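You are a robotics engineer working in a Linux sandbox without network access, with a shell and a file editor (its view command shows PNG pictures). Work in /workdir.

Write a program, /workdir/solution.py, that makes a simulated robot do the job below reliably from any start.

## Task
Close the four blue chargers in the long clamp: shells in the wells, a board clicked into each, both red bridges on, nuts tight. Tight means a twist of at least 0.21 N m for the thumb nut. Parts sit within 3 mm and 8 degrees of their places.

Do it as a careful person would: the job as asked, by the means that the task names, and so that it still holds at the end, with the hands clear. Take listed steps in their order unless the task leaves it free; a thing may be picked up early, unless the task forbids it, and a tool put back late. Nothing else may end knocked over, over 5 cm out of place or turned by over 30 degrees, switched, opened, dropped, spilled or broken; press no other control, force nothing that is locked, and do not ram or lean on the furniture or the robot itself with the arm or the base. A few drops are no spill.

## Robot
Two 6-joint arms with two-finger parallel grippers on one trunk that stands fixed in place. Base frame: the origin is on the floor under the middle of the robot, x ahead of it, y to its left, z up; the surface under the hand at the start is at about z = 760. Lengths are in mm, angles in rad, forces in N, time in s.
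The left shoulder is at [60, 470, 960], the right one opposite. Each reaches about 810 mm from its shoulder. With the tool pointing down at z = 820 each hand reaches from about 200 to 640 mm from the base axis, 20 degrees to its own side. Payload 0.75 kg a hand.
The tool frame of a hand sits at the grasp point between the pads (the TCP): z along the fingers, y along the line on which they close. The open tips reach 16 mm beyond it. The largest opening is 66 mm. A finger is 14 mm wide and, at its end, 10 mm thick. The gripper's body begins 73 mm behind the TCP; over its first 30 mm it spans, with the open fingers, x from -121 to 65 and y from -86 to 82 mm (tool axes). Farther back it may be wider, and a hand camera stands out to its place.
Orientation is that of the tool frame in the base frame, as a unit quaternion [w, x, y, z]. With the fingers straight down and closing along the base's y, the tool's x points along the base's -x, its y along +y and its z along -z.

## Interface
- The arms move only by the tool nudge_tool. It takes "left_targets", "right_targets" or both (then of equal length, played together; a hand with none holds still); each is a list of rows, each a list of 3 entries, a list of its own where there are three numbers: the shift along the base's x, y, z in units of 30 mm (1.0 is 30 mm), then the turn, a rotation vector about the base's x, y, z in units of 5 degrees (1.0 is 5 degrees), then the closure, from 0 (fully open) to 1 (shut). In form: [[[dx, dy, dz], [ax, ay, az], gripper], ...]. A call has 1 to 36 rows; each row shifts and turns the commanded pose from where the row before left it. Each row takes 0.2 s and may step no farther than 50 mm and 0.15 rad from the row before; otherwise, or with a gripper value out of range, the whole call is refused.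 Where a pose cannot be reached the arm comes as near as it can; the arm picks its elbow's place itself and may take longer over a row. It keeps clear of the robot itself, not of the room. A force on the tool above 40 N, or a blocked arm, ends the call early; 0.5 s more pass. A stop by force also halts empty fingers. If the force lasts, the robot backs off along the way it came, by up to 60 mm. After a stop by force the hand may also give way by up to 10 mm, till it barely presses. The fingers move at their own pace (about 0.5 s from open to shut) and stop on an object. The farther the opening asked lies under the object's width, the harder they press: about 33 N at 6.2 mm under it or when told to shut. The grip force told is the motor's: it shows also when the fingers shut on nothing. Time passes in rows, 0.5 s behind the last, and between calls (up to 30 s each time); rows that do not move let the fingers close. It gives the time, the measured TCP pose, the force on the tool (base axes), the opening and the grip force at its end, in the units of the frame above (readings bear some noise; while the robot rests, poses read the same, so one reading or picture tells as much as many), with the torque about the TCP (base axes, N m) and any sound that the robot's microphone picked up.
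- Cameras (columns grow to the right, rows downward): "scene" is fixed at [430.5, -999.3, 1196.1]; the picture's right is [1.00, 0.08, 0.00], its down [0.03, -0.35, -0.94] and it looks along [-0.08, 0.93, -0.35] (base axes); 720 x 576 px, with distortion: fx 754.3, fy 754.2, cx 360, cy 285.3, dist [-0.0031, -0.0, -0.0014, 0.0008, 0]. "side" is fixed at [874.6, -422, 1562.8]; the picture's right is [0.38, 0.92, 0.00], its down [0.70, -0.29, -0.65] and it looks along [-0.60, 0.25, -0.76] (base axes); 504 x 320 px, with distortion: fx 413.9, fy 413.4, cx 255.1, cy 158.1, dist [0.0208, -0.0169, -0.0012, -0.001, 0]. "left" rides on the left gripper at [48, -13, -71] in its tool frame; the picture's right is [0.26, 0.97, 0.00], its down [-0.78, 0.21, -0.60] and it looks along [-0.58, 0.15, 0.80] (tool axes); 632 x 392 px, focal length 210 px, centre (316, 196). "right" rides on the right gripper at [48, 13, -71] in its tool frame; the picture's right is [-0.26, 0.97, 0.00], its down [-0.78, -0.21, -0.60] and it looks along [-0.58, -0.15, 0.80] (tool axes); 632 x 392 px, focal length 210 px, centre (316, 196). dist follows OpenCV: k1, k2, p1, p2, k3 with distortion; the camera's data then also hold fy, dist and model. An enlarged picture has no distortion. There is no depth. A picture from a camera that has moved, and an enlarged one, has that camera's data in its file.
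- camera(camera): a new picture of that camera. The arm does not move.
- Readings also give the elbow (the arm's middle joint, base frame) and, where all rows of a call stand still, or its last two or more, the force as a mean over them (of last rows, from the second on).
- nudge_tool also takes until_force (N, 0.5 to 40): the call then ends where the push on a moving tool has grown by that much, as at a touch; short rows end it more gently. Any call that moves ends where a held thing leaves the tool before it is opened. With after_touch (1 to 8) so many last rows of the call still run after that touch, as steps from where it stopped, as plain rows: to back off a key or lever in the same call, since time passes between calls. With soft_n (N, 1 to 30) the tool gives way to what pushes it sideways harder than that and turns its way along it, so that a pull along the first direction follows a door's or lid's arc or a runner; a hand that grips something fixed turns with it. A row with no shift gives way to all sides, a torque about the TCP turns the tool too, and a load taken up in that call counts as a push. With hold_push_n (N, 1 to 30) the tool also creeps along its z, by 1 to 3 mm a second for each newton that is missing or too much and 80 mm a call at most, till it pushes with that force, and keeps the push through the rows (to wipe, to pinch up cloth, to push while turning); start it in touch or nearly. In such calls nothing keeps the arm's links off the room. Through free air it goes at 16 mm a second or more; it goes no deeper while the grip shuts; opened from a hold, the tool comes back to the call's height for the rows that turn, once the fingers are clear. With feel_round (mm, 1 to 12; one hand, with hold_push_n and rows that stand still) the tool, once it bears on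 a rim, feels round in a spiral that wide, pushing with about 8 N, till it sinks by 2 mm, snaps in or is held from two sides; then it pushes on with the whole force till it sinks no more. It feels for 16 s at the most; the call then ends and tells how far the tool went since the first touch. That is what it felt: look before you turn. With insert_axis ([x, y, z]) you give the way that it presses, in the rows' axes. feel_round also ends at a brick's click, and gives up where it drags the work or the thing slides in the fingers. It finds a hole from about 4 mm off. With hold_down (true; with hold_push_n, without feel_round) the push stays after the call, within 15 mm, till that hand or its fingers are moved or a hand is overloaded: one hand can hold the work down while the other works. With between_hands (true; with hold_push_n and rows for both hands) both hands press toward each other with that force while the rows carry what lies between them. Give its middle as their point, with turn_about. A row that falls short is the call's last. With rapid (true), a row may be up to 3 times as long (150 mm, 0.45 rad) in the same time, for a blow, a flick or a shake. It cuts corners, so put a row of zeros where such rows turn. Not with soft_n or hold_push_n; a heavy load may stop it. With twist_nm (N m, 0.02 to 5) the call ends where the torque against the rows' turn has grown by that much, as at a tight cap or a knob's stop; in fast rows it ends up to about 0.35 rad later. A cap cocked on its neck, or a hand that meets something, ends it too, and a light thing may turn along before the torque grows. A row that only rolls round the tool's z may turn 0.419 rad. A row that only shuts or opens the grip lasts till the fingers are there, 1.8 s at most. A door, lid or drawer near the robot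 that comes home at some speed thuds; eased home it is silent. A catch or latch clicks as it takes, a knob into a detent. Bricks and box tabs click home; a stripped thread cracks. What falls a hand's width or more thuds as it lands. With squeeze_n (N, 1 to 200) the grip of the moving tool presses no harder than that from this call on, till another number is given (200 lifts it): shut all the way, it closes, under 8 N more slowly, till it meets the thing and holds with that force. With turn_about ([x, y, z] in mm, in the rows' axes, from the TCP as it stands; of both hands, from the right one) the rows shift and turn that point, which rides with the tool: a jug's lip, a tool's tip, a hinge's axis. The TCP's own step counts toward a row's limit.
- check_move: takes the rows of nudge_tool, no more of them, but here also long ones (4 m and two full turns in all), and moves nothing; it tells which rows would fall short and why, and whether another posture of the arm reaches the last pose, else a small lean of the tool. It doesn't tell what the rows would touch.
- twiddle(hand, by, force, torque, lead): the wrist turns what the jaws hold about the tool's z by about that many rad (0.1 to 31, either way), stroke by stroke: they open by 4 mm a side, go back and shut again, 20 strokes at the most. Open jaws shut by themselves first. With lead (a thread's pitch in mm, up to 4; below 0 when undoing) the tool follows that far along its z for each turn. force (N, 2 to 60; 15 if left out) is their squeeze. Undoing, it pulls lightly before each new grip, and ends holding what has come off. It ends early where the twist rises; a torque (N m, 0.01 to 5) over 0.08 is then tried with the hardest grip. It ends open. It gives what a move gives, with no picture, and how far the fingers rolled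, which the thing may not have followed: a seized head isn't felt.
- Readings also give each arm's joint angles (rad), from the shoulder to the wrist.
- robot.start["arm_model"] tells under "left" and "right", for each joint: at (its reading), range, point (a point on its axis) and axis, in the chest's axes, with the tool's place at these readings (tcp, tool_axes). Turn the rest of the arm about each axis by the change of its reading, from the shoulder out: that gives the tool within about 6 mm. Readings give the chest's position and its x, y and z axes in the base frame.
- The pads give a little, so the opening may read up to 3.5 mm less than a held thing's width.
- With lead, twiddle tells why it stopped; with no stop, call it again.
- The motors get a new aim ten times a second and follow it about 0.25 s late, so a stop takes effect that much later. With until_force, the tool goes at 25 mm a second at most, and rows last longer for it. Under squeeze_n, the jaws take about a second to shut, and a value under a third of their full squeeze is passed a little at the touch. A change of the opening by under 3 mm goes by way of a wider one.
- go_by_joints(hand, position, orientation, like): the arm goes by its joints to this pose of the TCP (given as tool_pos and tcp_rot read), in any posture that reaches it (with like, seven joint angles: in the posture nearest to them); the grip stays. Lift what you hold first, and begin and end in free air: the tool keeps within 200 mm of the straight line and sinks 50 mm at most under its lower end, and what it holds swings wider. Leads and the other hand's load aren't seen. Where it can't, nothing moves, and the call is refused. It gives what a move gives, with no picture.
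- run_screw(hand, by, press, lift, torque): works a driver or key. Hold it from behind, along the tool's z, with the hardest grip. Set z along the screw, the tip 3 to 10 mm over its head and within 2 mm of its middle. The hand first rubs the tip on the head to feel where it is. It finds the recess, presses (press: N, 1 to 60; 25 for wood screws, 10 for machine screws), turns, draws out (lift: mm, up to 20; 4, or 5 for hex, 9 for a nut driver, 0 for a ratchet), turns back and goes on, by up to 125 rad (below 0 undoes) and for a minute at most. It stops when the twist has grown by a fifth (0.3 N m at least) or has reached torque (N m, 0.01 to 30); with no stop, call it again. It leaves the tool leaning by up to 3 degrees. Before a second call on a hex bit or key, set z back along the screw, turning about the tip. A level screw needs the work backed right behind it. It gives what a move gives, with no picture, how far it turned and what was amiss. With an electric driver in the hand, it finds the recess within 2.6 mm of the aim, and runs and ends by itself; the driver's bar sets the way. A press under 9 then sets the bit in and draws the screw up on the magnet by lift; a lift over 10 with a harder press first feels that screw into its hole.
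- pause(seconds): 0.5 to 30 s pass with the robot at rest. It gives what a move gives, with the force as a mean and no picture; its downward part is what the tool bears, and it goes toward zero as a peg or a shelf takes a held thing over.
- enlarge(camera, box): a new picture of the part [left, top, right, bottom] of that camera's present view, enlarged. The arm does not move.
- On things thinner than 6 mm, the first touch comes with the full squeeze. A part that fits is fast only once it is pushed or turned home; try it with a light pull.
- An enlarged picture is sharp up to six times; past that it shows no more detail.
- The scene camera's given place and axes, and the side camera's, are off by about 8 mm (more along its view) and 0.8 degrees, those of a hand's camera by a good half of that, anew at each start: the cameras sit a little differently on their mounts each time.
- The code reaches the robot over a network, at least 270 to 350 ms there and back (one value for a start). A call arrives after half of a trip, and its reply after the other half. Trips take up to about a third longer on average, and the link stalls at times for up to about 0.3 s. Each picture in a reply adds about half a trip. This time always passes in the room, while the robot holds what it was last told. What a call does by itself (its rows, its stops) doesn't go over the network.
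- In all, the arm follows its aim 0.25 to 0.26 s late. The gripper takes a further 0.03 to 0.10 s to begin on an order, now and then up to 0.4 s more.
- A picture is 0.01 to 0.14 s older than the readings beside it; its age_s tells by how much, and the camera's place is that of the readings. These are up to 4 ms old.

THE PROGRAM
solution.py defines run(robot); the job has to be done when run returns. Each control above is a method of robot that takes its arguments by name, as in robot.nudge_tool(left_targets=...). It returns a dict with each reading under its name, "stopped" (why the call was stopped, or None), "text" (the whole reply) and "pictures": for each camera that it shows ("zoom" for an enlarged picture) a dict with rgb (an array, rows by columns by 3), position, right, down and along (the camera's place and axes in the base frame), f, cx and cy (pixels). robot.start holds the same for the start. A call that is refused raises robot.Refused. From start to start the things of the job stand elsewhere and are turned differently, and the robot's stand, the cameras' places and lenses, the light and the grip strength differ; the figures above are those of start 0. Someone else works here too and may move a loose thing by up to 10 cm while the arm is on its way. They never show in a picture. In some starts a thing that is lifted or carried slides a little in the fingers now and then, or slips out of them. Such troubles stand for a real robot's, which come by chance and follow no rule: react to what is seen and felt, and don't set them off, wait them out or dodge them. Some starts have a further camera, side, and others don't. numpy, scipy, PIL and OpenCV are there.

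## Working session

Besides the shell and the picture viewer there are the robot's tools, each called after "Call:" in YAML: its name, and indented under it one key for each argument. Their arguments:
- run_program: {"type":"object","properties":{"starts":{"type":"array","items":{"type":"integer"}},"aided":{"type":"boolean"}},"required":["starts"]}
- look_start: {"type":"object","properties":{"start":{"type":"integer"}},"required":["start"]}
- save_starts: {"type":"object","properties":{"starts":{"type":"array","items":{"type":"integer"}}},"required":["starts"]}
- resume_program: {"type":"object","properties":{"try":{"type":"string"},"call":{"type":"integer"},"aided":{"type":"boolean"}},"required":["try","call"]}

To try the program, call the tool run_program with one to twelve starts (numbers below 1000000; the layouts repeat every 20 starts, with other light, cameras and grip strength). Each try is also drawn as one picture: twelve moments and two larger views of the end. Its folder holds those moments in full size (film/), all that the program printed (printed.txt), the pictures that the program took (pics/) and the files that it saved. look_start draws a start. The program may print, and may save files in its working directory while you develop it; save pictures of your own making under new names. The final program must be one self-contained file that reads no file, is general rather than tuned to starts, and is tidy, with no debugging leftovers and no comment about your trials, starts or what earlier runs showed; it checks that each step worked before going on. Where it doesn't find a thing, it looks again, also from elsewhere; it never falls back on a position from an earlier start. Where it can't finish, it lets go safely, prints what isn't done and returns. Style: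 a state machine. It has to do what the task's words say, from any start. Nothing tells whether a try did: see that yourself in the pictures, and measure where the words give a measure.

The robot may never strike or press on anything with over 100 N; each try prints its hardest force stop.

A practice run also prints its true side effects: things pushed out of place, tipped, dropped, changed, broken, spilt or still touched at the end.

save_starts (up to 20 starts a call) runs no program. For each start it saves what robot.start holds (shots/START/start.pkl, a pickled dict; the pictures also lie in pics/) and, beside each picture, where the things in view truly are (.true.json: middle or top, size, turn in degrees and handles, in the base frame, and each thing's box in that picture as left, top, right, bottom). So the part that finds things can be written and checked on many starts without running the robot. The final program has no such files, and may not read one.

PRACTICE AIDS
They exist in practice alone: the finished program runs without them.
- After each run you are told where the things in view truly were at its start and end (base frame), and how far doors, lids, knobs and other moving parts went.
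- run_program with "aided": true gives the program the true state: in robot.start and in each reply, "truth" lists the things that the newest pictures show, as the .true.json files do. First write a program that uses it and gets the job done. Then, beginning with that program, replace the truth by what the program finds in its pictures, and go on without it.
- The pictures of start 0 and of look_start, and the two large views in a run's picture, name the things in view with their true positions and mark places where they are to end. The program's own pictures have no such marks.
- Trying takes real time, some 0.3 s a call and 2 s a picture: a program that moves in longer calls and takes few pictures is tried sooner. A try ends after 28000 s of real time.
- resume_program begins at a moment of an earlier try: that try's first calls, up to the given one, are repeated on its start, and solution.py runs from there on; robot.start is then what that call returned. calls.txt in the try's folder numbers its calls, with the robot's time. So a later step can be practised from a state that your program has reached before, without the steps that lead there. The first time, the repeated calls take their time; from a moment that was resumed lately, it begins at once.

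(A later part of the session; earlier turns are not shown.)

```bash
cd /workdir; cat src/60_survey.py src/70_bench.py src/80_plans.py
```

```text
# ------------------------------------------------------------------ finding things from afar

CELL = 2.0
PLAN_X, PLAN_Y = np.arange(170, 660, CELL), np.arange(-640, 480, CELL)


def plan_view(shot, height):
    """The picture laid on a level plane, and where that plane is seen steeply enough."""
    points = lattice(PLAN_X, PLAN_Y, [TABLE + height]).reshape(len(PLAN_X), len(PLAN_Y), 3)
    pixels = shot.project(points)
    steep = norm(points[..., :2] - shot.eye[:2], axis=2) < 1.5 * (shot.eye[2] - TABLE - height)
    return sample(shot.rgb, pixels) + 1, (sample(shot.free, pixels) > 0.9) & steep


def stencil(half, margin, yaw):
    """Masks of a turned rectangle and of the margin round it."""
    steps = span(norm(half) + margin, CELL)
    local = carry(turn(z=-yaw), lattice(steps, steps, [0]))[:, :2].reshape(len(steps), len(steps), 2)
    beyond = (abs(local) - half).max(2)
    inside, around = beyond < 0, (beyond > 2) & (beyond < margin)
    return (inside / inside.sum()).astype(np.float32), (around / around.sum()).astype(np.float32)


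def matches(shot, kind, yaws, count):
    """The poses on the table at which the shot best shows a patch of the kind's size and colour."""
    rgb, seen = plan_view(shot, kind.height)
    evidence = (np.clip(kind.colour(rgb), -1, 1) * seen).astype(np.float32)
    scores = []
    for yaw in yaws:
        inside, around = stencil(kind.half, 14, yaw)
        scores.append(cv2.filter2D(evidence, -1, inside - around, borderType=cv2.BORDER_CONSTANT) / 2)
    best, poses = np.max(scores, axis=0), []
    while len(poses) < count and best.max() > 0.35:
        i, j = np.unravel_index(best.argmax(), best.shape)
        yaw = yaws[np.argmax([score[i, j] for score in scores])]
        poses.append(shift(PLAN_X[i], PLAN_Y[j], TABLE + kind.height) @ turn(z=yaw))
        cv2.circle(best, (int(j), int(i)), int(max(kind.half[0], 25) / CELL), -1, -1)
    return poses


# ------------------------------------------------------------------ what lies where


def shows(shot, kind, fit, least_support):
    """Whether a fitted outline has the edges, the hole and the colour of its kind."""
    if fit.support < least_support or fit.count < 0.3 * len(kind.outline):
        return False
    if kind.hole is not None and shot.fit(kind.hole, fit.pose, fit.pose, [0.1] * 6, reaches=(2,)).support < 0.5:
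        return False
    patches = carry(fit.pose, [[0, kind.patch, 0], [0, -kind.patch, 0]])
    return bool(np.all(kind.colour(sample(shot.rgb, shot.project(patches)) + 1)[shot.sees(patches)] > -0.5))


class Bench:
    """What is known of the fixtures and the parts, kept up from the hands' pictures."""

    def __init__(self, hands):
        self.atlas = Atlas(hands)
        self.parts = [Part(pocket.kind, TRAY, pocket.local) for pocket in TRAY_POCKETS]
        self.fitted = []        # the parts that are in their final places
        self.spots = []         # places on the mat, each with how far round it the mat is bare

    def frame_of(self, carrier):
        if isinstance(carrier, Hand):
            return carrier.pose
        return self.atlas.pose(carrier) if carrier else np.eye(4)

    def pose(self, part):
        return self.frame_of(part.carrier) @ part.local

    def place(self, part, carrier, pose):
        part.carrier, part.local = carrier, invert(self.frame_of(carrier)) @ pose

    def pick_up(self, part, hand, pose):
        """Books a part as held; the pads draw it to their middle and square it up."""
        self.place(part, hand, pose)
        x, _, z = part.local[:3, 3]
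        axis = part.local[:3, 2]
        part.local = shift(x, 0, z) @ turn(y=np.degrees(np.arctan2(-axis[0], -axis[2]))) @ invert(ACROSS)
        hand.load = part

    def put_down(self, hand, carrier, pose):
        self.place(hand.load, carrier, pose)
        hand.load = None

    def located(self, part):
        return part.carrier not in (CLAMP, TRAY) or part.carrier in self.atlas.known

    def still_at(self, part, pose):
        return self.located(part) and norm(gap(pose, self.pose(part))[:3]) < 20

    def occupant(self, seat):
        return next((part for part in self.parts if part.kind is seat.kind and part.carrier is seat.carrier
                     and norm(part.local[:2, 3] - seat.local[:2, 3]) < 20), None)

    def spares(self, seat):
        """The parts whose place is known and that may be brought to a seat; one that sits badly in it comes first."""
        if not self.located(seat):
            return []
        parts = [part for part in self.parts if part.kind is seat.kind and part not in self.fitted and self.located(part)]
        return [self.occupant(seat)] if self.occupant(seat) else parts

    def blocks(self, *left_out):
        blocks = [fixture.body(self.atlas.pose(fixture)) for fixture in self.atlas.known]
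        if CLAMP in self.atlas.known:
            clamp = self.atlas.pose(CLAMP)
            blocks += [block(clamp @ shift(y=y), POST_HALF, 0, STUD_TOP) for y in POSTS]
            blocks.append(block(clamp, TAB_HALF, -CLAMP.height, TAB_HEIGHT - CLAMP.height))
        return blocks + [part.kind.body(self.pose(part)) for part in self.parts
                         if part not in left_out and self.located(part)]

    def outline(self, fixture):
        if fixture is CLAMP:
            return CLAMP.outline
        return np.vstack([TRAY.outline] + [
            placed(pocket.local, pocket.kind.outline[::2]) if self.occupant(pocket)
            else placed(shift(*pocket.local[:2, 3]), EMPTY_POCKETS[pocket.kind]) for pocket in TRAY_POCKETS])

    def observe(self, shot):
        """Learns from the fixtures in a shot. The tray is loose: if it does not show where it was, it is sought anew."""
        for fixture in (CLAMP, TRAY):
            if fixture in self.atlas.known and self.follow(shot, fixture):
                continue
            if fixture is TRAY:
                self.atlas.known.discard(TRAY)
            self.discover(shot, fixture)

    def follow(self, shot, fixture):
        """Fits a fixture near its known place; false if enough of it is in view and does not fit."""
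        expected = self.atlas.pose(fixture)
        outline = shot.exposed(self.outline(fixture), expected, self.blocks())
        if len(shot.visible(outline, expected)) < 50:
            return True
        doubt = self.atlas.doubt(shot, fixture)
        x, y, z, _, _, yaw = np.clip(2.5 * np.sqrt(np.diag(doubt)), [6, 6, 0, 0, 0, 0], [28, 28, 8, 0, 0, 3])
        step = max(x, y, 12) / 12
        moves = moves_about(expected, span(x, step), span(y, step), span(z, 4), [0], [0], span(yaw, 1.5))
        pose = shot.search(outline, expected, moves, width=1.5 * step ** 0.5)
        fit = shot.fit(outline, pose, expected, 4 * doubt, reaches=(7, 5, 3, 2), expected=expected)
        return fit.support > 0.6 and self.atlas.learn(shot, fixture, fit)

    def discover(self, shot, fixture):
        outline, fits = self.outline(fixture), []
        for pose in matches(shot, fixture, np.arange(-42, 43, 6), 2):
            moves = moves_about(pose, span(8, 2.6), span(24, 3), span(20, 10), [0], [0], span(3, 3))
            pose = shot.search(outline, pose, moves, width=2.5)
            fits.append(shot.fit(outline, pose, pose, [20, 20, 15, 3, 3, 5], reaches=(10, 7, 5, 3, 2)))
        ends = lattice([0], [-fixture.half[1], fixture.half[1]], [0])
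        fits = [fit for fit in fits if fit.support > 0.8 and fit.count > 0.6 * len(fixture.outline)
                and shot.sees(carry(fit.pose, ends)).any()]
        if not fits:
            return False
        fit = max(fits, key=lambda fit: fit.support * fit.count)
        if fixture not in self.atlas.known:
            self.atlas.set_place(fixture, fit.pose)
        return self.atlas.learn(shot, fixture, fit)

    def measure(self, shot, kind, expected, reach, spread, part=None, least_support=0.6):
        """The pose of a part that is within reach of where it is expected, or None."""
        edges = shot.exposed(kind.edges(carry(invert(expected), shot.eye)), expected, self.blocks(part))
        moves = moves_about(expected, span(reach, 1), span(reach, 1), [0], [0], [0], span(min(reach, 6), 3))
        fit = shot.fit(edges, shot.search(edges, expected, moves), expected, spread, expected=expected)
        return fit.pose if shows(shot, kind, fit, least_support) else None

    def confirm(self, shot, part, reach=8, spread=(5, 5, 0.7, 0.7, 0.7, 5)):
        """Corrects a resting part's pose from the shot; tells whether it is there."""
        pose = self.measure(shot, part.kind, self.pose(part), reach, spread, part)
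        if pose is not None:
            self.place(part, part.carrier, pose)
        return pose is not None

    def confirm_load(self, shot):
        """Corrects how the load lies between the pads, where it can slide and swivel; tells whether it is seen."""
        hand, kind, expected = shot.hand, shot.hand.load.kind, self.pose(shot.hand.load)
        shot.uncover()
        shot.cover(carry(shot.tool, finger_corners(hand.opening)[hand.side < 0]), margin=0.5)
        edges, pivot, spread = kind.edges(carry(invert(expected), shot.eye)), expected @ shift(z=-6), [0.4, 5, 5, 8, 0.4, 0.6]
        pose = shot.search(edges, expected, moves_about(pivot, [0], span(8, 1), span(16, 1), span(20, 4), [0], [0]))
        fit = shot.fit(edges, pose, pivot, spread, expected=expected)
        if len(kind.foot) and carry(invert(fit.pose), shot.eye)[1] > 28:
            fit = shot.fit(np.vstack([edges, kind.foot]), fit.pose, pivot, spread, reaches=(7, 4, 3, 2), expected=expected)
        seen = shows(shot, kind, fit, 0.6)
        if seen:
            self.place(hand.load, hand, fit.pose)
        return seen

    def recount(self, shot, kind):
        """Adds the parts of a kind that the shot shows in pockets that were thought empty."""
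        for pocket in TRAY_POCKETS:
            if pocket.kind is kind and TRAY in self.atlas.known and not self.occupant(pocket):
                if self.measure(shot, kind, self.pose(pocket), 2, [1, 1, 0.5, 0.5, 0.5, 2], None, 0.7) is not None:
                    self.parts.append(Part(kind, TRAY, pocket.local))

    def spot(self, shot, kind):
        """Adds the bridges or nuts that the shot shows on the table."""
        yaws, spread = (np.arange(-90, 90, 7.5), [8, 8, 1, 1, 1, 6]) if kind is BRIDGE else ([0], [6, 6, 1, 6, 6, 0.1])
        for pose in matches(shot, kind, yaws, 4):
            if clearance([pose[:3, 3]], self.blocks()) > 8.5:
                pose = self.measure(shot, kind, pose, 8, spread, None, 0.75)
                if pose is not None and clearance([pose[:3, 3]], self.blocks()) > 8.5:
                    self.parts.append(Part(kind, None, pose))

    def take_stock(self, shot):
        """Adds the loose parts and the bare places that the shot shows."""
        for kind in (BRIDGE, NUT):
            self.spot(shot, kind)
        rgb, seen = plan_view(shot, 0)
        bare = seen & (rgb[..., 1] > 1.2 * rgb[..., 0]) & (rgb[..., 1] > rgb[..., 2]) & (PLAN_X > 190)[:, None]
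        room = cv2.distanceTransform(bare.astype(np.uint8), cv2.DIST_L2, 5) * CELL
        self.spots += [(PLAN_X[i], PLAN_Y[j], room[i, j]) for i, j in np.argwhere(room > 40) if i % 10 == j % 10 == 0]


# ------------------------------------------------------------------ choosing hands and grips

HOVER = 26.0                # a held part waits this far over the mouth of its seat
TILTS = range(0, 41, 4)     # a hand reaches farther with its fingers leaning outward
RELAY_COST = 14.0           # in degrees of tilt

Plan = namedtuple("Plan", "cost hand part spin grip seat")


def gripping(kind, tilt=0.0, along=0.0):
    """The tool's pose on a part: closing across it, the camera toward its +y."""
    return shift(0, along, -kind.bite / 3) @ turn(x=tilt) @ ACROSS @ shift(z=2 / 3 * kind.bite - TIP_Z)


def facing(hand):
    """Seats are taken so that the hand leans, and its camera looks, toward the other hand's side."""
    return turn(z=0 if hand.name == "right" else 180)


class Planner:
    def __init__(self, bench, right, left):
        self.bench, self.right, self.left = bench, right, left

    def strain(self, hand, tool, kind, blocks):
        """What speaks against a pose of the tool: infinite if it is out of reach or meets something."""
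        lifted = shift(z=35) @ tool
        if not (hand.reaches(tool) and hand.reaches(lifted)):
            return np.inf
        room = clearance(carry(tool, hand_surface(kind.opening)), blocks)
        return 4 * max(6 - room, 0) + 0.8 * max(22 - hand.stretch(lifted), 0) if room > -2 else np.inf

    def end_strain(self, hand, seat, grip, blocks):
        return self.strain(hand, self.bench.pose(seat) @ shift(z=seat.leeway) @ facing(hand) @ grip, seat.kind, blocks)

    def moves(self, hand, part, seats):
        """The ways in which one hand can bring a part to one of the seats."""
        kind, pose, blocks = part.kind, self.bench.pose(part), self.bench.blocks(part)
        spins = [turn(z=spin) @ facing(hand) for spin in kind.spins]
        for tilt in TILTS:
            ways = []
            for along in (0, -15, 15, -30, 30) if kind is BRIDGE else (0,):
                grip = gripping(kind, tilt, along)
                starts = [self.strain(hand, pose @ spin @ grip, kind, blocks)
                          + abs(wrap(heading(pose @ spin @ facing(hand)))) / 100 for spin in spins]
                for seat in seats if min(starts) < np.inf else ():
                    if not (tilt and seat in NUT_SEATS):
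                        cost = tilt + abs(along) / 2 + min(starts) + self.end_strain(hand, seat, grip, blocks)
                        ways += [Plan(cost, hand, part, spins[np.argmin(starts)], grip, seat)] * int(cost < np.inf)
            yield from ways
            if len({way.seat for way in ways if way.cost < tilt + 6}) == len(seats):
                return

    def onward_cost(self, rest, seat):
        stand_in = Part(rest.kind, rest.carrier, rest.local)
        return min((way.cost for way in self.moves(self.right, stand_in, [seat])), default=np.inf)

    def rests(self, kind):
        """Where a part can be left for another grip."""
        seats = [rest for rest in RESTS if rest.kind is kind and self.bench.located(rest)]
        if kind in (BRIDGE, NUT):
            roomy = {(x, y) for x, y, room in self.bench.spots if room > kind.half[1] + 12}
            nearest = sorted(roomy, key=lambda spot: np.hypot(spot[0] - 300, spot[1] + (kind is NUT) * 200))
            seats += [Seat(kind, None, shift(x, y, TABLE + kind.height), 0) for x, y in nearest[:4]]
        return [rest for rest in seats if not self.bench.occupant(rest)]

    def route(self, seat):
        """The best next move toward filling the seat, directly or by way of a rest; None if there is none."""
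        spares = self.bench.spares(seat)
        ways = [way for hand in (self.right, self.left)[:1 + (seat.kind is SHELL)] for part in spares
                for way in self.moves(hand, part, [seat])]
        if spares and min((way.cost for way in ways), default=np.inf) > 24:
            onward = {rest: self.onward_cost(rest, seat) for rest in self.rests(seat.kind) if rest is not seat}
            rests = [rest for rest, cost in onward.items() if cost < np.inf]
            for hand, part in product((self.left, self.right), spares if rests else ()):
                if hand is self.left or part.carrier is None:
                    ways += [way._replace(cost=RELAY_COST + max(way.cost, onward[way.seat]) + way.cost / 10)
                             for way in self.moves(hand, part, rests)]
        return min(ways, key=lambda way: way.cost, default=None)

    def detour(self, plan, seat):
        """The plan for a part that is already held, changed to end at a rest on its way to the seat; or None."""
        blocks = self.bench.blocks(plan.part)
        ways = [plan._replace(cost=self.end_strain(plan.hand, rest, plan.grip, blocks) + self.onward_cost(rest, seat),
                              seat=rest) for rest in self.rests(seat.kind)]
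        return min((way for way in ways if way.cost < np.inf), key=lambda way: way.cost, default=None)

    def forecast(self, seats):
        """The cost of filling these seats in this order."""
        parts, fitted, total = self.bench.parts, self.bench.fitted, 0.0
        self.bench.parts, self.bench.fitted = [replace(part) for part in parts], []
        for seat in seats:
            for _ in range(3):
                plan = self.route(seat)
                total += plan.cost if plan else 1000
                if plan:
                    plan.part.carrier, plan.part.local = plan.seat.carrier, plan.seat.local
                if plan and plan.seat is seat:
                    self.bench.fitted.append(plan.part)
                    break
        self.bench.parts, self.bench.fitted = parts, fitted
        return total

    def well_order(self):
        """A leaning hand wants empty wells behind it, but the well nearest the tray may be needed as a rest."""
        return min((SHELL_SEATS, SHELL_SEATS[1:] + SHELL_SEATS[:1]), key=self.forecast)
```

```bash
cd /workdir; cat src/90_job.py
```

```text
# ------------------------------------------------------------------ the job

CLEAR_HEIGHT = 875.0        # on the way, nothing hangs lower than this
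MOST_TROUBLES = 12          # for one seat
OVERSHOOT = 10.0            # a part is let down at most this far past its seat
STROKE = 2.6                # rad that the last joint turns to either side
MOST_STROKES = 14
LIGHT_GRIP, FULL_GRIP = 12, 200
SEATED_TWIST, LEAST_TWIST, GOOD_TWIST = 0.1, 0.235, 0.25    # N m; much more would pop the boards out of their clicks
PROBES = [(0, 0), (0, 0), (0.9, 0), (-0.9, 0), (0, 2), (0, -2), (1.8, 0), (-1.8, 0)]    # aims at a seat, try by try


def vantage(x, y, z, pitch, yaw):
    return shift(x, y, z) @ turn(y=pitch) @ turn(z=yaw) @ DOWN


PARKS = {"right": vantage(300, -400, 1080, 0, -60), "left": vantage(300, 300, 1080, 0, -15)}
VANTAGES = {"right": [vantage(380, -260, 1100, 8, 15), vantage(490, -260, 1060, 8, 15), vantage(450, -200, 1000, 0, -60),
                      vantage(450, -500, 1020, 0, -90), vantage(330, -130, 1020, 0, -90)],
            "left": [PARKS["left"], vantage(480, 280, 1060, 8, -15), vantage(420, 260, 1020, 0, 60),
                     vantage(330, 130, 1020, 0, 90)]}


class Job:
    """The state machine: each state is a method that gives the next one."""

    def __init__(self, robot):
        self.link = Link(robot)
        self.right, self.left = Hand(self.link, "right"), Hand(self.link, "left")
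        self.bench = Bench([self.right, self.left])
        self.planner = Planner(self.bench, self.right, self.left)
        self.open_seats = list(JOB)
        self.hand = self.right      # the hand at work; the other one is parked
        self.plan = None
        self.origin = None          # where the part in hand was taken from
        self.twist = 0.0            # how tight the nut at work has been turned
        self.troubles = self.probes = self.strokes = 0

    def run(self):
        state = self.survey
        while state:
            try:
                state = state()
            except Trouble as trouble:
                print(f"Trouble: {trouble}.")
                self.troubles += 1
                state = self.recover if self.troubles <= MOST_TROUBLES else self.give_up

    # ---- moving and looking

    def employ(self, hand):
        if hand is not self.hand:
            self.travel(PARKS[self.hand.name])
        self.hand = hand

    def travel(self, goal):
        """Moves up, across and down, unless the goal is close by."""
        hand, goal = self.hand, self.hand.drawn_in(goal)
        hang = TIP_Z + (hand.load.kind.height if hand.load else 0)
        vias = [hand.drawn_in(shift(z=CLEAR_HEIGHT + hang - pose[2, 3]) @ pose)
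                for pose in (hand.pose, goal) if pose[2, 3] - hang < CLEAR_HEIGHT]
        step = gap(hand.pose, goal)
        hand.sweep(*(vias if norm(step[:2]) > 30 or norm(step[3:]) > 40 else []), goal, pace=20 if hand.load else 35)

    def look(self):
        shot = self.hand.develop(self.hand.picture())
        self.bench.observe(shot)
        return shot

    def views(self):
        """Shots from where the hand is, then from higher up, then from farther back."""
        yield self.look()
        for step in (shift(z=30), shift(y=-25 * self.hand.side, z=20)):
            self.hand.sweep(self.hand.drawn_in(step @ self.hand.pose))
            yield self.look()

    def seat_pose(self):
        """Where the part is to end, turned as the hand will hold it there."""
        seat = self.plan.seat
        pose = self.bench.pose(seat)
        if seat in BOARD_SEATS:
            shell = self.bench.pose(self.bench.occupant(Part(SHELL, CLAMP, seat.local)))
            pose = shift(*shell[:2, 3], pose[2, 3]) @ turn(z=heading(shell))
        if seat in NUT_SEATS:
            return pose @ turn(z=np.degrees(self.hand.joints_at(pose @ self.plan.grip)[5] + STROKE))
        return pose @ facing(self.hand)

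    def standing(self):
        """How high the part stands over its seat."""
        return self.bench.pose(self.plan.part)[2, 3] - self.bench.pose(self.plan.seat)[2, 3]

    def unclicked(self):
        """How many of the boards in the clamp have not been heard to click, or have popped out again."""
        return sum(bool(self.bench.occupant(seat)) for seat in BOARD_SEATS) - self.link.clicks

    # ---- states: finding

    def survey(self):
        """Both cameras learn how they sit on their hands, and find the fixtures and the parts."""
        for hand, count in ((self.left, 1), (self.right, 3)):
            pictures = [self.link.robot.start["pictures"][hand.name]]
            hand.take_command()
            for pose in VANTAGES[hand.name][:count]:
                hand.sweep(pose)
                pictures.append(hand.picture())
            self.bench.atlas.set_mount(hand, hand.find_mount(pictures))
            shots = [hand.develop(picture) for picture in pictures]
            for step in (self.bench.observe, self.bench.take_stock):
                for shot in shots:
                    hand.situate(shot)
                    step(shot)
        self.open_seats[:4] = self.planner.well_order()
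        return self.choose

    def choose(self):
        if not self.open_seats:
            return self.finish
        self.plan = self.planner.route(self.open_seats[0])
        return self.approach if self.plan else self.search

    def search(self):
        """Looks from one place after another until there is a way to go on."""
        seat, self.bench.spots = self.open_seats[0], []
        for hand in (self.hand, self.left if self.hand is self.right else self.right):
            self.employ(hand)
            for pose in sorted(VANTAGES[hand.name], key=lambda pose: norm(gap(hand.pose, pose)[:2])):
                self.travel(pose)
                shot = self.look()
                self.bench.take_stock(shot)
                self.bench.recount(shot, seat.kind)
                if self.planner.route(seat):
                    return self.choose
        self.troubles += MOST_TROUBLES // 2
        raise Trouble(f"no {seat.kind.name} was found within reach")

    # ---- states: bringing a part to its seat

    def approach(self):
        """Hovers over the part and makes sure of its place."""
        _, hand, part, spin, grip, _ = self.plan
        self.employ(hand)
        hand.closure, expected = closure_for(part.kind.opening), self.bench.pose(part)
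        self.travel(shift(z=part.kind.bite + 26) @ upright(expected) @ spin @ grip)
        self.bench.atlas.loosen(TRAY)
        for shot in self.views():
            if self.bench.located(part) and self.bench.confirm(shot, part, 10, part.kind.play):
                break
        else:
            if self.bench.located(part):
                self.bench.parts.remove(part)
            self.bench.take_stock(shot)
        if not self.bench.still_at(part, expected) or part not in self.bench.parts:
            raise Trouble(f"the {part.kind.name} is not where it was")
        return self.grasp

    def grasp(self):
        _, hand, part, spin, grip, _ = self.plan
        kind, pose, tips = part.kind, self.bench.pose(part), shift(z=TIP_Z)
        goal = upright(pose) @ spin @ grip
        step = gap(hand.pose, goal)
        if norm(step[:2]) > 5 or step[2] < -kind.bite - 40:
            hand.sweep(shift(z=kind.bite + 15) @ goal)
        if hand.lower(goal @ tips, tips, 3, aim=1.2) and gap(hand.pose, goal)[2] < -kind.bite / 2:
            raise Trouble(f"the fingers met something over the {kind.name}")
        hand.set_opening(0, squeeze_n=FULL_GRIP)
        if abs(hand.opening - 2 * kind.half[0] + 1) > 3:
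            raise Trouble(f"the fingers closed to {hand.opening:.0f} mm on the {kind.name}")
        if gap(hand.pose, goal)[2] > 3:
            raise Trouble(f"the fingers sank too far down the {kind.name}")
        self.origin = next((seat for seat in RESTS + JOB if self.bench.occupant(seat) is part),
                           Seat(kind, part.carrier, part.local @ spin @ facing(hand), 0))
        self.bench.pick_up(part, hand, pose @ spin)
        self.twist = self.probes = self.strokes = 0
        hand.rise(self.origin.depth + 8)
        return self.bring

    def bring(self):
        """Holds the part over its seat and looks at both."""
        hand, seat, expected = self.hand, self.plan.seat, self.seat_pose()
        self.travel(hand.placing(expected @ shift(z=seat.depth + HOVER)))
        hand.check_hold()
        self.bench.atlas.loosen(TRAY)
        if not any(self.bench.confirm_load(shot) for shot in self.views()):
            print(f"The {seat.kind.name} is felt but not seen in the fingers.")
        if seat.carrier is TRAY and not self.bench.still_at(seat, expected):
            self.plan = self.plan._replace(seat=None)
            raise Trouble("the tray is not where it was")
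        if seat in NUT_SEATS and hand.holds_askew():
            self.plan = self.plan._replace(seat=None)
            raise Trouble("the nut lies askew in the fingers")
        return self.insert

    def divert(self):
        """Finds a place to put down a part that cannot go where it was meant to."""
        for pose in VANTAGES[self.hand.name]:
            if plan := self.planner.detour(self.plan, self.open_seats[0]):
                self.plan = plan
                return self.bring
            self.travel(pose)
            self.bench.take_stock(self.look())
        self.troubles += MOST_TROUBLES // 2
        raise Trouble(f"there is no place to put the {self.plan.part.kind.name} down")

    def insert(self):
        hand, seat = self.hand, self.plan.seat
        pose = self.seat_pose() @ shift(*PROBES[self.probes % len(PROBES)])
        foot = shift(z=-min(seat.kind.height, 45))
        goal, point = pose @ foot, hand.load.local @ foot
        step = gap(hand.pose @ point, goal)
        if seat in NUT_SEATS:
            hand.take_command()
        if norm(step[:2]) > 5 or norm(step[3:]) > 4 or step[2] < -seat.depth - HOVER - 15:
            hand.sweep(hand.placing(pose @ shift(z=seat.depth + HOVER - 8)))
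        met = hand.lower(goal @ shift(z=-OVERSHOOT), point, seat.depth + OVERSHOOT, push=5)
        hand.check_hold()
        if met and self.standing() < seat.leeway:
            return self.thread if seat in NUT_SEATS else self.release
        self.probes += 1
        standing = self.standing()
        hand.rise(seat.depth - standing + 8)
        raise Trouble(f"the {seat.kind.name} stopped {standing:.0f} mm over its seat")

    def release(self):
        _, hand, part, _, _, seat = self.plan
        self.bench.put_down(hand, seat.carrier, shift(z=-self.standing()) @ upright(self.bench.pose(part)) @ facing(hand))
        hand.set_opening(part.kind.opening)
        hand.rise(part.kind.bite + 20, step=12)
        return self.click if seat in BOARD_SEATS else self.verify

    # ---- states: fastening

    def press(self, top):
        """Pushes down on a top face with the shut fingertips, until a click is heard."""
        hand, tips, clicks = self.hand, shift(TIP_X, 0, TIP_Z), self.link.clicks
        hand.closure = 1.0
        self.travel(shift(z=18) @ top @ ACROSS @ invert(tips))
        hand.lower(shift(z=-8) @ top @ ACROSS, tips, 14, aim=1.5, push=16, until=lambda: self.link.clicks > clicks)
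        hand.rise(20, step=12)

    def click(self):
        """Presses the board home, beside its socket."""
        for along in (8, -8):
            if self.unclicked() > 0:
                self.press(self.seat_pose() @ shift(y=along))
        self.hand.set_opening(BOARD.opening)
        return self.verify

    def thread(self):
        """Gives the nut its first turn, so that it stays on the stud when it is let go."""
        hand = self.hand
        self.bench.put_down(hand, CLAMP, self.seat_pose() @ shift(z=self.standing()))
        hand.roll(STROKE, hand.told[:3, 3] + [0, 0, 3] - hand.pose_at(hand.command)[:3, 3])
        return self.screw

    def nut_miss(self):
        """The shift that brings the fingers to their place on the nut."""
        return gap(self.hand.pose, self.seat_pose() @ shift(z=self.standing() + TIP_Z - 11))[:3]

    def regrip(self, angle, squeeze):
        """Lets go of the nut, sees how far down it is, turns the wrist back and grips it again."""
        hand = self.hand
        hand.set_opening(NUT.opening + 1)
        self.bench.confirm(self.look(), self.plan.part, 3, (1, 1, 3, 1, 1, 0.1))
        hand.roll(angle)
        for _ in range(3):
            if norm(self.nut_miss() * [1, 1, 0.7]) > 2.5:
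                hand.roll(angle + 1.3, 0.8 * self.nut_miss())
                hand.roll(angle)
        nudge = 0.7 * self.nut_miss() - [0, 0, 1]
        hand.set_opening(0, squeeze_n=squeeze)
        if abs(hand.opening - 2 * NUT.half[0] + 1) > 3:
            raise Trouble(f"the fingers closed to {hand.opening:.0f} mm on the nut")
        return nudge

    def straddle(self):
        """Sets the open fingers round a nut that is on its stud."""
        hand, goal = self.hand, self.seat_pose() @ shift(z=self.standing() + 2) @ self.plan.grip
        self.travel(shift(z=35) @ goal)
        self.check_seat()
        hand.take_command()
        if hand.lower(goal, np.eye(4), 12, aim=1.5) and gap(hand.pose, goal)[2] < -4:
            raise Trouble("the fingers met something over the nut")
        return self.screw

    def screw(self):
        """One stroke of the wrist with a light grip; near the seat it goes in steps and stops where the nut begins to bear."""
        hand, nudge, twists = self.hand, self.regrip(-STROKE, LIGHT_GRIP), [0.0]
        self.strokes += 1
        angles = np.linspace(-STROKE, STROKE, 18 if self.standing() < 1.8 else 2)[1:]
        for angle in angles:
            hand.roll(angle, nudge / len(angles))
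            twists.append(hand.twist)
            if self.standing() < 1.8 and np.mean(twists[-2:]) > SEATED_TWIST:
                return self.tighten
        return self.screw if self.strokes < MOST_STROKES else self.tighten

    def tighten(self):
        """Turns the nut on in small steps with the full grip, until the mean twist is safely over the least that is asked."""
        hand, twists = self.hand, [0.0] * 8
        enough = GOOD_TWIST if self.troubles < 3 else LEAST_TWIST
        self.regrip(-1.0, FULL_GRIP)
        while hand.command[5] < STROKE and np.mean(twists[-8:]) < enough and self.unclicked() <= 0:
            hand.roll(hand.command[5] + (0.04 if max(twists[-3:]) > 1.5 * SEATED_TWIST else 0.1))
            twists.append(hand.twist)
        self.twist = np.mean(twists[-8:])
        if self.unclicked() > 0:
            hand.roll(hand.command[5] - 1.6)
            self.twist = 0.0
        hand.set_opening(NUT.opening)
        hand.rise(30, step=12)
        return self.reclick if self.unclicked() > 0 else self.verify

    def reclick(self):
        """Presses the boards home again, through the bridge under the slackened nut."""
        for seat in BOARD_SEATS:
            if self.unclicked() > 0 and abs(seat.local[1, 3] - self.plan.seat.local[1, 3]) < BRIDGE.half[1]:
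                self.press(self.bench.pose(seat) @ shift(z=BRIDGE.height))
        raise Trouble("a board popped under the load, so the nut was slackened")

    # ---- states: checking and ending

    def check_seat(self, felt=False):
        """Measures the part in its seat; one that is neither seen nor felt there is given up for lost."""
        part = self.plan.part
        spread = (2, 2, 2, 2, 2, 0.1 if part.kind is NUT else 3)
        if not any(self.bench.confirm(shot, part, 4, spread) for shot in self.views()) and not felt:
            self.bench.parts.remove(part)
            raise Trouble(f"the {part.kind.name} is not seen in its seat")

    def verify(self):
        """Looks whether the part sits where it was put."""
        part, seat = self.plan.part, self.plan.seat
        self.check_seat(felt=self.twist > 0 or seat in BOARD_SEATS and self.unclicked() <= 0)
        if seat is self.open_seats[0]:
            if self.standing() > 2.5:
                raise Trouble(f"the {part.kind.name} stands {self.standing():.1f} mm over its seat")
            if part.kind in (SHELL, BRIDGE) and abs(wrap(heading(part.local), 180)) > 5:
                raise Trouble(f"the {part.kind.name} sits turned")
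            if self.unclicked() > 0:
                raise Trouble("a board is not clicked home")
            if part.kind is NUT and self.twist < LEAST_TWIST:
                raise Trouble("the nut is not yet tight")
            self.bench.fitted.append(part)
            self.open_seats.remove(seat)
            self.troubles = 0
        return self.choose

    def recover(self):
        """Goes on from whatever the hand still holds or has put down."""
        if not self.plan:
            return self.choose
        hand, part, seat = self.hand, self.plan.part, self.plan.seat
        if hand.load:
            hand.check_hold()
            return self.bring if seat else self.divert
        hand.set_opening(part.kind.opening)
        if part.carrier is hand:
            self.bench.parts.remove(part)
            self.plan = None
            return self.choose
        if hand.pose[2, 3] < CLEAR_HEIGHT:
            hand.rise(25, step=12)
        if self.bench.occupant(seat) is part and seat in BOARD_SEATS + NUT_SEATS:
            return self.click if part.kind is BOARD else self.straddle
        return self.choose

    def give_up(self):
        """Puts back what the hand holds and lets go."""
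        hand = self.hand
        if hand.load:
            self.plan, self.probes = self.plan._replace(seat=self.origin), 0
        for _ in range(4):
            with suppress(Trouble):
                if hand.load and self.plan.seat:
                    self.bring()
                    self.insert()
                    self.release()
        with suppress(Trouble):
            if hand.load:
                hand.lower(shift(z=TABLE - hand.pose[2, 3]) @ hand.pose, np.eye(4), 100)
        with suppress(Trouble):
            hand.load = None
            hand.set_opening(NUT.opening)
        return self.finish

    def finish(self):
        with suppress(Trouble):
            self.travel(PARKS[self.hand.name])
        for kind in (SHELL, BOARD, BRIDGE, NUT):
            if count := sum(seat.kind is kind for seat in self.open_seats):
                print(f"Not done: {count} x {kind.name}.")
        if not self.open_seats:
            print("Done: the four chargers are closed in the clamp and both nuts are tight.")


def run(robot):
    Job(robot).run()
```

```bash
cd /workdir; cat dev/ck.py dev/trace.py dev/harness.py dev/s15.py dev/s14.py dev/v1.py dev/ed.py dev/x6.py
```

```text
"""offline access to a run's checkpoints"""
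import sys,glob,pickle
sys.path.insert(0,'/workdir/dev')
from mont import mont
_OFF=1
exec(''.join(open(f).read() for f in sorted(glob.glob('/workdir/src/*.py'))+['/workdir/dev/trace.py','/workdir/dev/harness.py']))
class _S: n=0; log=[0]; live=True; moved=False
SPY=_S()
from lib import draw, truth, plot
class Run:
    def __init__(s,name):
        s.dir='/workdir/runs/'+name; s.log=pickle.load(open(s.dir+'/log.pkl','rb')); s.points=pickle.load(open(s.dir+'/points.pkl','rb'))
        s.pics={int(p['file'][1:-4]):(i,c) for i,(n,k,r) in enumerate(s.log) for c,p in r['pictures'].items()}
    def pic(s,n):
        i,c=s.pics[n]; p=dict(s.log[i][2]['pictures'][c]); p['rgb']=cv2.imread(f"{s.dir}/{p['file']}")[:,:,::-1]; return p
    def job(s,call,latest=None):
        key=max((k for k in s.points if k[0]<=call),key=lambda k:k[0])
        class R: Refused=Exception; start=s.log[0][2]
        job=Job.__new__(Job); job.link=Link(R()); _restore(job,s.points[key]); job.key=key; job.bench.__dict__.setdefault('spots',[])
        job.link.latest=[r for _,_,r in s.log[:(latest or call)+1] if 'right_tool_pos' in r][-1]; return job
    def shot(s,n,observe=True):
        i,c=s.pics[n]; job=s.job(i-1,i); c=s.log[i][1].get('camera',c); hand=getattr(job,c); shot=hand.develop(s.pic(n))
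        observe and job.bench.observe(shot)
        return job,shot
def ortho(shot,pose,half,k=12):
    xs,ys=np.arange(-half[0],half[0],1/k),np.arange(-half[1],half[1],1/k)
    P=lattice(xs,ys,[0]).reshape(len(xs),len(ys),3); px=shot.project(carry(pose,P)).astype(np.float32)
    im=cv2.remap(shot.rgb,px,None,cv2.INTER_CUBIC); return np.ascontiguousarray(np.clip(im,0,255).astype(np.uint8)[:,:,::-1])
from scipy.optimize import least_squares
def sizefit(shot,P,make,half,blocks=(),reach=2.5):
    x=np.r_[0,0,0,half]
    for it in range(3):
        pose=lambda x:P@shift(x[0],x[1])@turn(z=x[2])
        m=make(half); base=placed(pose(x),rescale(m,half,x[3:])); ok=shot.sees(base[:,:3])&in_sight(base[:,:3],shot.eye,blocks)
        if ok.mean()<.7: return None
        found,across,trust=shot.measure(base[ok],reach)
        res=lambda x:((shot.project(placed(pose(x),rescale(m,half,x[3:]))[ok,:3])-found)*across).sum(1)*trust
        x=least_squares(res,x,loss='soft_l1',f_scale=.4).x
    return np.r_[x,np.sqrt(np.mean(res(x)**2))]
def rescale(m,h0,h1):
    m=m.copy(); m[:,:2]*=np.array(h1)/h0; return m


# ---- development tracing and checkpoints
import io as _io, sys as _sys, types as _types
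_CONST = {f'{n}{i}': o for n in ('JOB', 'RESTS') for i, o in enumerate(globals()[n])}
_CONST.update({k.name: k for k in (CLAMP, TRAY, SHELL, BOARD, BRIDGE, NUT)})
def _dump(job):
    ids = {id(o): n for n, o in _CONST.items()}; ids[id(job.link.robot)] = 'robot'
    class P(_pickle.Pickler):
        def persistent_id(s, o):
            if isinstance(o, type) and globals().get(o.__name__) is o and o.__module__ == Job.__module__: return 'class:' + o.__name__
            return ids.get(id(o))
    keep = job.link.latest; job.link.latest = None; f = _io.BytesIO(); P(f).dump(job.__dict__); job.link.latest = keep; return f.getvalue()
def _restore(job, data):
    class U(_pickle.Unpickler):
        def persistent_load(s, n): return job.link.robot if n == 'robot' else globals()[n[6:]] if n.startswith('class:') else _CONST[n]
    d = U(_io.BytesIO(data)).load(); job.__dict__.update(d)
def _v(v, d=1): return '(' + ' '.join(f'{x:.{d}f}' for x in v) + ')'
VERBOSE = globals().get('VERBOSE', 1); _steps = []; POINTS = {}
def _wrap(cls, name, after=None, before=None):
    f = getattr(cls, name)
    def g(s, *a, **k):
        b = before(s, *a, **k) if before else None
        r = f(s, *a, **k)
        if after: after(s, r, b, *a, **k)
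        return r
    g.__name__ = name; setattr(cls, name, g)
def _lower_before(h, goal, point, mouth, **k): _steps.clear(); h._g = (goal, point, mouth)
def _lower_after(h, r, b, goal, point, mouth, **k):
    h._g = None; print(f'   lower n{len(_steps)} met={r}', *_steps[-(12 if VERBOSE > 1 else 7):])
def _steer_after(h, r, b, *a):
    if getattr(h, '_g', None):
        e = -gap(h.pose @ h._g[1], h._g[0]); _steps.append(f'[{e[0]:.1f} {e[1]:.1f} z{e[2]:.1f} F{h.force[2]:.0f}{" " + str(h.link.latest["heard"]) if h.link.latest.get("heard") else ""}]')
_wrap(Arm, 'lower', _lower_after, _lower_before); _wrap(Arm, 'steer', _steer_after)
def _show_fit(s, r, b, model, pose, *a, **k): s.last = r if not any(model is k.hole for k in (BOARD, NUT)) or not hasattr(s, 'last') else s.last
_wrap(Shot, 'fit', _show_fit)
_wrap(Bench, 'confirm', lambda s, r, b, shot, part, *a, **k: print(f'   confirm p{SPY.n} {part.kind.name} {r} s{shot.last.support:.2f}/{shot.last.count} moved', _v(as_vector(invert(b) @ s.pose(part))), 'at', _v(part.local[:3, 3]), 'notray' * (TRAY not in s.atlas.known)), lambda s, shot, part, *a, **k: s.pose(part))
_wrap(Bench, 'confirm_load', lambda s, r, b, shot: print(f'   load p{SPY.n} {r} s{shot.last.support:.2f}/{shot.last.count} slid', _v(as_vector(invert(b) @ shot.hand.load.local)), f'w{shot.hand.opening}', 'notray' * (TRAY not in s.atlas.known)), lambda s, shot: shot.hand.load.local)
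def _state(name):
    f = getattr(Job, name)
    def g(job, *a):
        if not a: POINTS[len(SPY.log) - 1, name] = _dump(job)
        if name in globals().get('STOP', ()) and SPY.moved: raise _End
        SPY.moved = True
        if name == 'approach':
            p = job.plan; print(f'== {len(JOB) - len(job.open_seats)} {p.part.kind.name} {p.hand.name} cost {p.cost:.0f} tilt {lean_of(p.grip @ DOWN):.0f} along {p.grip[1, 3]:.0f} from', _v(job.bench.pose(p.part)[:3, 3], 0), 'to', p.seat.carrier and p.seat.carrier.name, _v(p.seat.local[:3, 3], 0))
        elif VERBOSE > 1 or name in ('search', 'divert', 'straddle', 'reclick', 'give_up', 'finish'): print(' >', name)
        return f(job, *a)
    g.__name__ = name; setattr(Job, name, g)
for _n in 'choose search approach grasp bring divert insert release click thread straddle screw tighten reclick verify give_up finish'.split():
    if hasattr(Job, _n): _state(_n)
def _call_after(s, r, b, control, **k):
    if control == 'twiddle': print('   twiddle', k['by'], {x: r.get(x) for x in ('fingers rolled', 'strokes', 'stopped', 'heard', 'right_width', 't')})
    elif r.get('heard') and r['heard'] != 'snap': print('   heard', r['heard'])
_wrap(Link, 'call', _call_after)
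def _roll_after(h, r, b, angle, *a, **k): _rolls.append(f'{h.twist*100:.0f}' if abs(angle+STROKE)>.01 else '|')
_rolls = []; _wrap(Arm, 'roll', _roll_after)
def _rolls_out(job, r, b):
    if r.__name__ != 'screw': print('   rolls', job.strokes, *_rolls[-45:], f'twist {job.twist:.3f}', 'grip', max(r.get('right_finger_force', 0) for _, _, r in SPY.log[-12:])); _rolls.clear()
for _n in ('screw', 'tighten'): _wrap(Job, _n, _rolls_out)
_wrap(Bench, 'follow', lambda s, r, b, shot, f: r or print(f'   missed p{SPY.n} {f.name} s{shot.last.support:.2f}/{shot.last.count}'))
def main(robot):
    SPY.moved = False
    try:
        if 'RESUME' not in globals(): return Job(robot).run()
        folder, call, name = RESUME; old = _pickle.load(open(f'/workdir/runs/{folder}/log.pkl', 'rb')); points = _pickle.load(open(f'/workdir/runs/{folder}/points.pkl', 'rb'))
        POINTS.update({k: v for k, v in points.items() if k[0] < call})
        SPY.log = old[:call + 1]; SPY.n = sum(len(r['pictures']) for _, _, r in SPY.log)
        job = Job.__new__(Job); job.link = Link(robot); _restore(job, points[call, name])
        job.link.latest = [r for _, _, r in SPY.log if 'right_tool_pos' in r][-1]
        job.survey = getattr(job, globals().get('ENTER', name)); _d = _dump
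        def first(): del job.survey; return getattr(job, globals().get('ENTER', name))
        job.survey = first; job.run()
    finally:
        if not _OFF: _pickle.dump(POINTS, open('points.pkl', 'wb'))


# ---- development harness
import pickle as _pickle, time as _time, os as _os
np.set_printoptions(precision=2, suppress=True, linewidth=200)
_OFF = globals().get('_OFF', 0)
class _End(BaseException): pass
class _Spy:
    """Logs every call; with REPLAY=(run folder, calls) first answers from that run's log."""
    def __init__(s, robot, replay):
        s._r = robot; s.Refused = robot.Refused; s.log = []; s.n = 0; s.old = []; s.start = robot.start
        if replay:
            s.dir = '/workdir/runs/' + replay[0]; s.old = _pickle.load(open(s.dir + '/log.pkl', 'rb'))[:replay[1] + 1]
            s.start = s._fill(s.old[0][2])
        s.log.append(('start', {}, s._strip(s.start)))
    def _fill(s, r):
        return {**r, 'pictures': {c: {**p, 'rgb': cv2.imread(s.dir + '/' + p['file'])[:, :, ::-1]} for c, p in r['pictures'].items()}}
    def _strip(s, r):
        out = {k: v for k, v in r.items() if k != 'pictures'}; out['pictures'] = {}
        for c, p in r.get('pictures', {}).items():
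            s.n += 1; f = f'p{s.n:03d}.png'
            if not _OFF: cv2.imwrite(f, np.ascontiguousarray(p['rgb'][:, :, ::-1]))
            out['pictures'][c] = {**{k: v for k, v in p.items() if k != 'rgb'}, 'file': f}
            p['file'] = f
        return out
    @property
    def live(s): return len(s.log) >= len(s.old)
    def __getattr__(s, name):
        def f(**k):
            if not s.live:
                was, k, r = s.old[len(s.log)]; assert was == name, (len(s.log), was, name); r = s._fill(r)
            elif _OFF: raise _End
            else: r = getattr(s._r, name)(**k)
            s.log.append((name, k, s._strip(r))); return r
        return f
_print = print
def print(*a, **k):
    if _OFF: return _print(*a, **k)
    if not SPY.live: return
    with open('trace.txt', 'a') as f: _print(f'[{len(SPY.log) - 1}]', *a, file=f)
    if str(a[0]).startswith(('Trouble', 'Not', 'Done')): _print(f'[{len(SPY.log) - 1}]', ' '.join(map(str, a))[:110])
_run = globals().get('run')
def run(robot):
    global SPY
    SPY = spy = _Spy(robot, globals().get('REPLAY')); t0 = _time.time()
    try: (globals().get('main') or _run)(spy)
    except _End: pass
    finally:
        if not _OFF: _pickle.dump(spy.log, open('log.pkl', 'wb'))
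        _print('real time', round(_time.time() - t0), 'calls', len(spy.log) - 1, 'pics', spy.n)
"""first in-hand fit of each carry: estimated slide against the true tilt"""
import pickle,sys,re,glob,numpy as np,collections
S=collections.defaultdict(list)
for f in sorted(sum((glob.glob(f'runs/{a}*/log.pkl') for a in sys.argv[1:]),[])):
    n=f.split('/')[1]; log=pickle.load(open(f,'rb')); L=open(f'runs/{n}/trace.txt').read().split('\n'); k=0
    for l in L:
        if '==' in l: head=l.split(); k=0
        if ' load ' in l:
            k+=1; i=int(re.match(r'\[(\d+)\]',l).group(1)); v=np.array(l.split('(')[1].split(')')[0].split(),float); kind,h,tilt=head[3],head[4],int(head[8])
            p=np.array(log[i-1][2].get(h+'_tool_pos',[0,0,0])); T=[t for t in log[i][2].get('truth',[]) if kind in t['name'] and np.linalg.norm(t['centre']-p)<45]
            sup=float(l.split(' s')[1].split('/')[0])
            if k==1: S[kind,h,min(tilt//12,2)*12].append([*v[1:4],sup,T[0]['tilt'] if T else np.nan])
            if k==1 and (abs(v[1])>2 or abs(v[2])>2.5 or abs(v[3])>2.6 or 'False' in l) or k>1 and abs(v[2])>2.5: print(n[4:],k,kind,h,tilt,l.split('load')[1][:62],'true tilt',[t['tilt'] for t in T])
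np.set_printoptions(precision=1,suppress=True)
for k,v in sorted(S.items()):
    v=np.array(v); print(k,len(v),'median y z swivel',np.median(v[:,:3],0),'mad',1.5*np.median(abs(v[:,:3]-np.median(v[:,:3],0)),0),'support %.2f min %.2f'%(np.median(v[:,3]),v[:,3].min()),'tilt',np.nanmean(v[:,4]).round(1))
"""true pose of the held part at each 'stopped' trouble, relative to the seat"""
import pickle,sys,re,numpy as np
for n in sys.argv[1:]:
    log=pickle.load(open(f'runs/{n}/log.pkl','rb')); L=open(f'runs/{n}/trace.txt').read().split('\n'); print(n); k=0
    for j,l in enumerate(L):
        if '==' in l: head=l; k=0
        if ' load ' in l: load=l
        if 'stopped' in l and 'Trouble' in l and 'lower' in L[j-1]:
            k+=1
            if k>int(__import__('os').environ.get('K',4)): continue
            if k==1: print('  ',head)
            i=int(re.match(r'\[(\d+)\]',L[j-1]).group(1)); r=log[i][2]; h='left' if 'left_targets' in log[i][1] else 'right'; p=np.array(r[h+'_tool_pos']); kind=head.split()[3]
            T=[t for t in r['truth'] if kind in t['name'] and np.hypot(*(t['centre'][:2]-p[:2]))<35]
            print('     ',i,[(t['centre'],t['yaw'],t['tilt']) for t in T],L[j-1].split('[')[-1],load.split('load')[1][:70],'F',r[h+'_contact_force'],l.split('stopped')[1][:6])
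import sys; sys.path.insert(0,'/workdir/dev')
from mont import *
ims=[]
run=sys.argv[1]
for n in sys.argv[2:]:
    im=cv2.imread(f'/workdir/runs/{run}/p{int(n):03d}.png')[60:240,220:440]
    ims.append(cv2.resize(im,None,fx=2.3,fy=2.3,interpolation=cv2.INTER_CUBIC))
mont(ims,'/workdir/tmp/m.png',3,labels=sys.argv[2:])
def sub(f,a,b):
    p='/workdir/src/'+f; s=open(p).read(); assert s.count(a)==1,(f,a,s.count(a)); open(p,'w').write(s.replace(a,b))
def between(f,a,b,new):
    p='/workdir/src/'+f; s=open(p).read(); assert s.count(a)==1,(a,s.count(a)); i=s.index(a); j=s.index(b,i); open(p,'w').write(s[:i]+new+s[j:])
G,A,P,S,H,V,B,L,J='10_geometry.py 20_arm.py 30_pictures.py 40_shapes.py 50_hand.py 60_survey.py 70_bench.py 80_plans.py 90_job.py'.split()
# after the job: at what twist does each nut go on turning, and when do the boards pop?
_nuts=[]; _vf=Job.verify
def verify(job):
    r=_vf(job)
    if job.plan.seat in NUT_SEATS: _nuts.append(job.plan)
    return r
Job.verify=verify; _fin=Job.finish
def finish(job):
    r=_fin(job); h=job.right
    if job.open_seats: return r
    print('   clicks',job.link.clicks,'t',job.link.latest['t'])
    with suppress(Trouble):
        for plan in _nuts[:1]:
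            job.plan=plan; job.straddle(); job.regrip(-1.0,200); C=job.bench.pose(plan.seat)[:2,3]; c=job.link.clicks; out=[]; y0=None
            for k in range(22):
                h.roll(h.command[5]+(.02 if k<6 else .06))
                y=[t['yaw'] for t in job.link.latest.get('truth',[]) if 'nut' in t['name'] and norm(t['centre'][:2]-C)<8]; y=y[0] if y else 0; y0=y if y0 is None else y0
                out.append(f'{h.twist*100:.0f}@{wrap(y0-y):.0f}'+'POP'*(job.link.clicks<c))
                if job.link.clicks<c: break
            print('   AFTER',*out); h.set_opening(NUT.opening); h.rise(30,step=12)
    return r
Job.finish=finish
```

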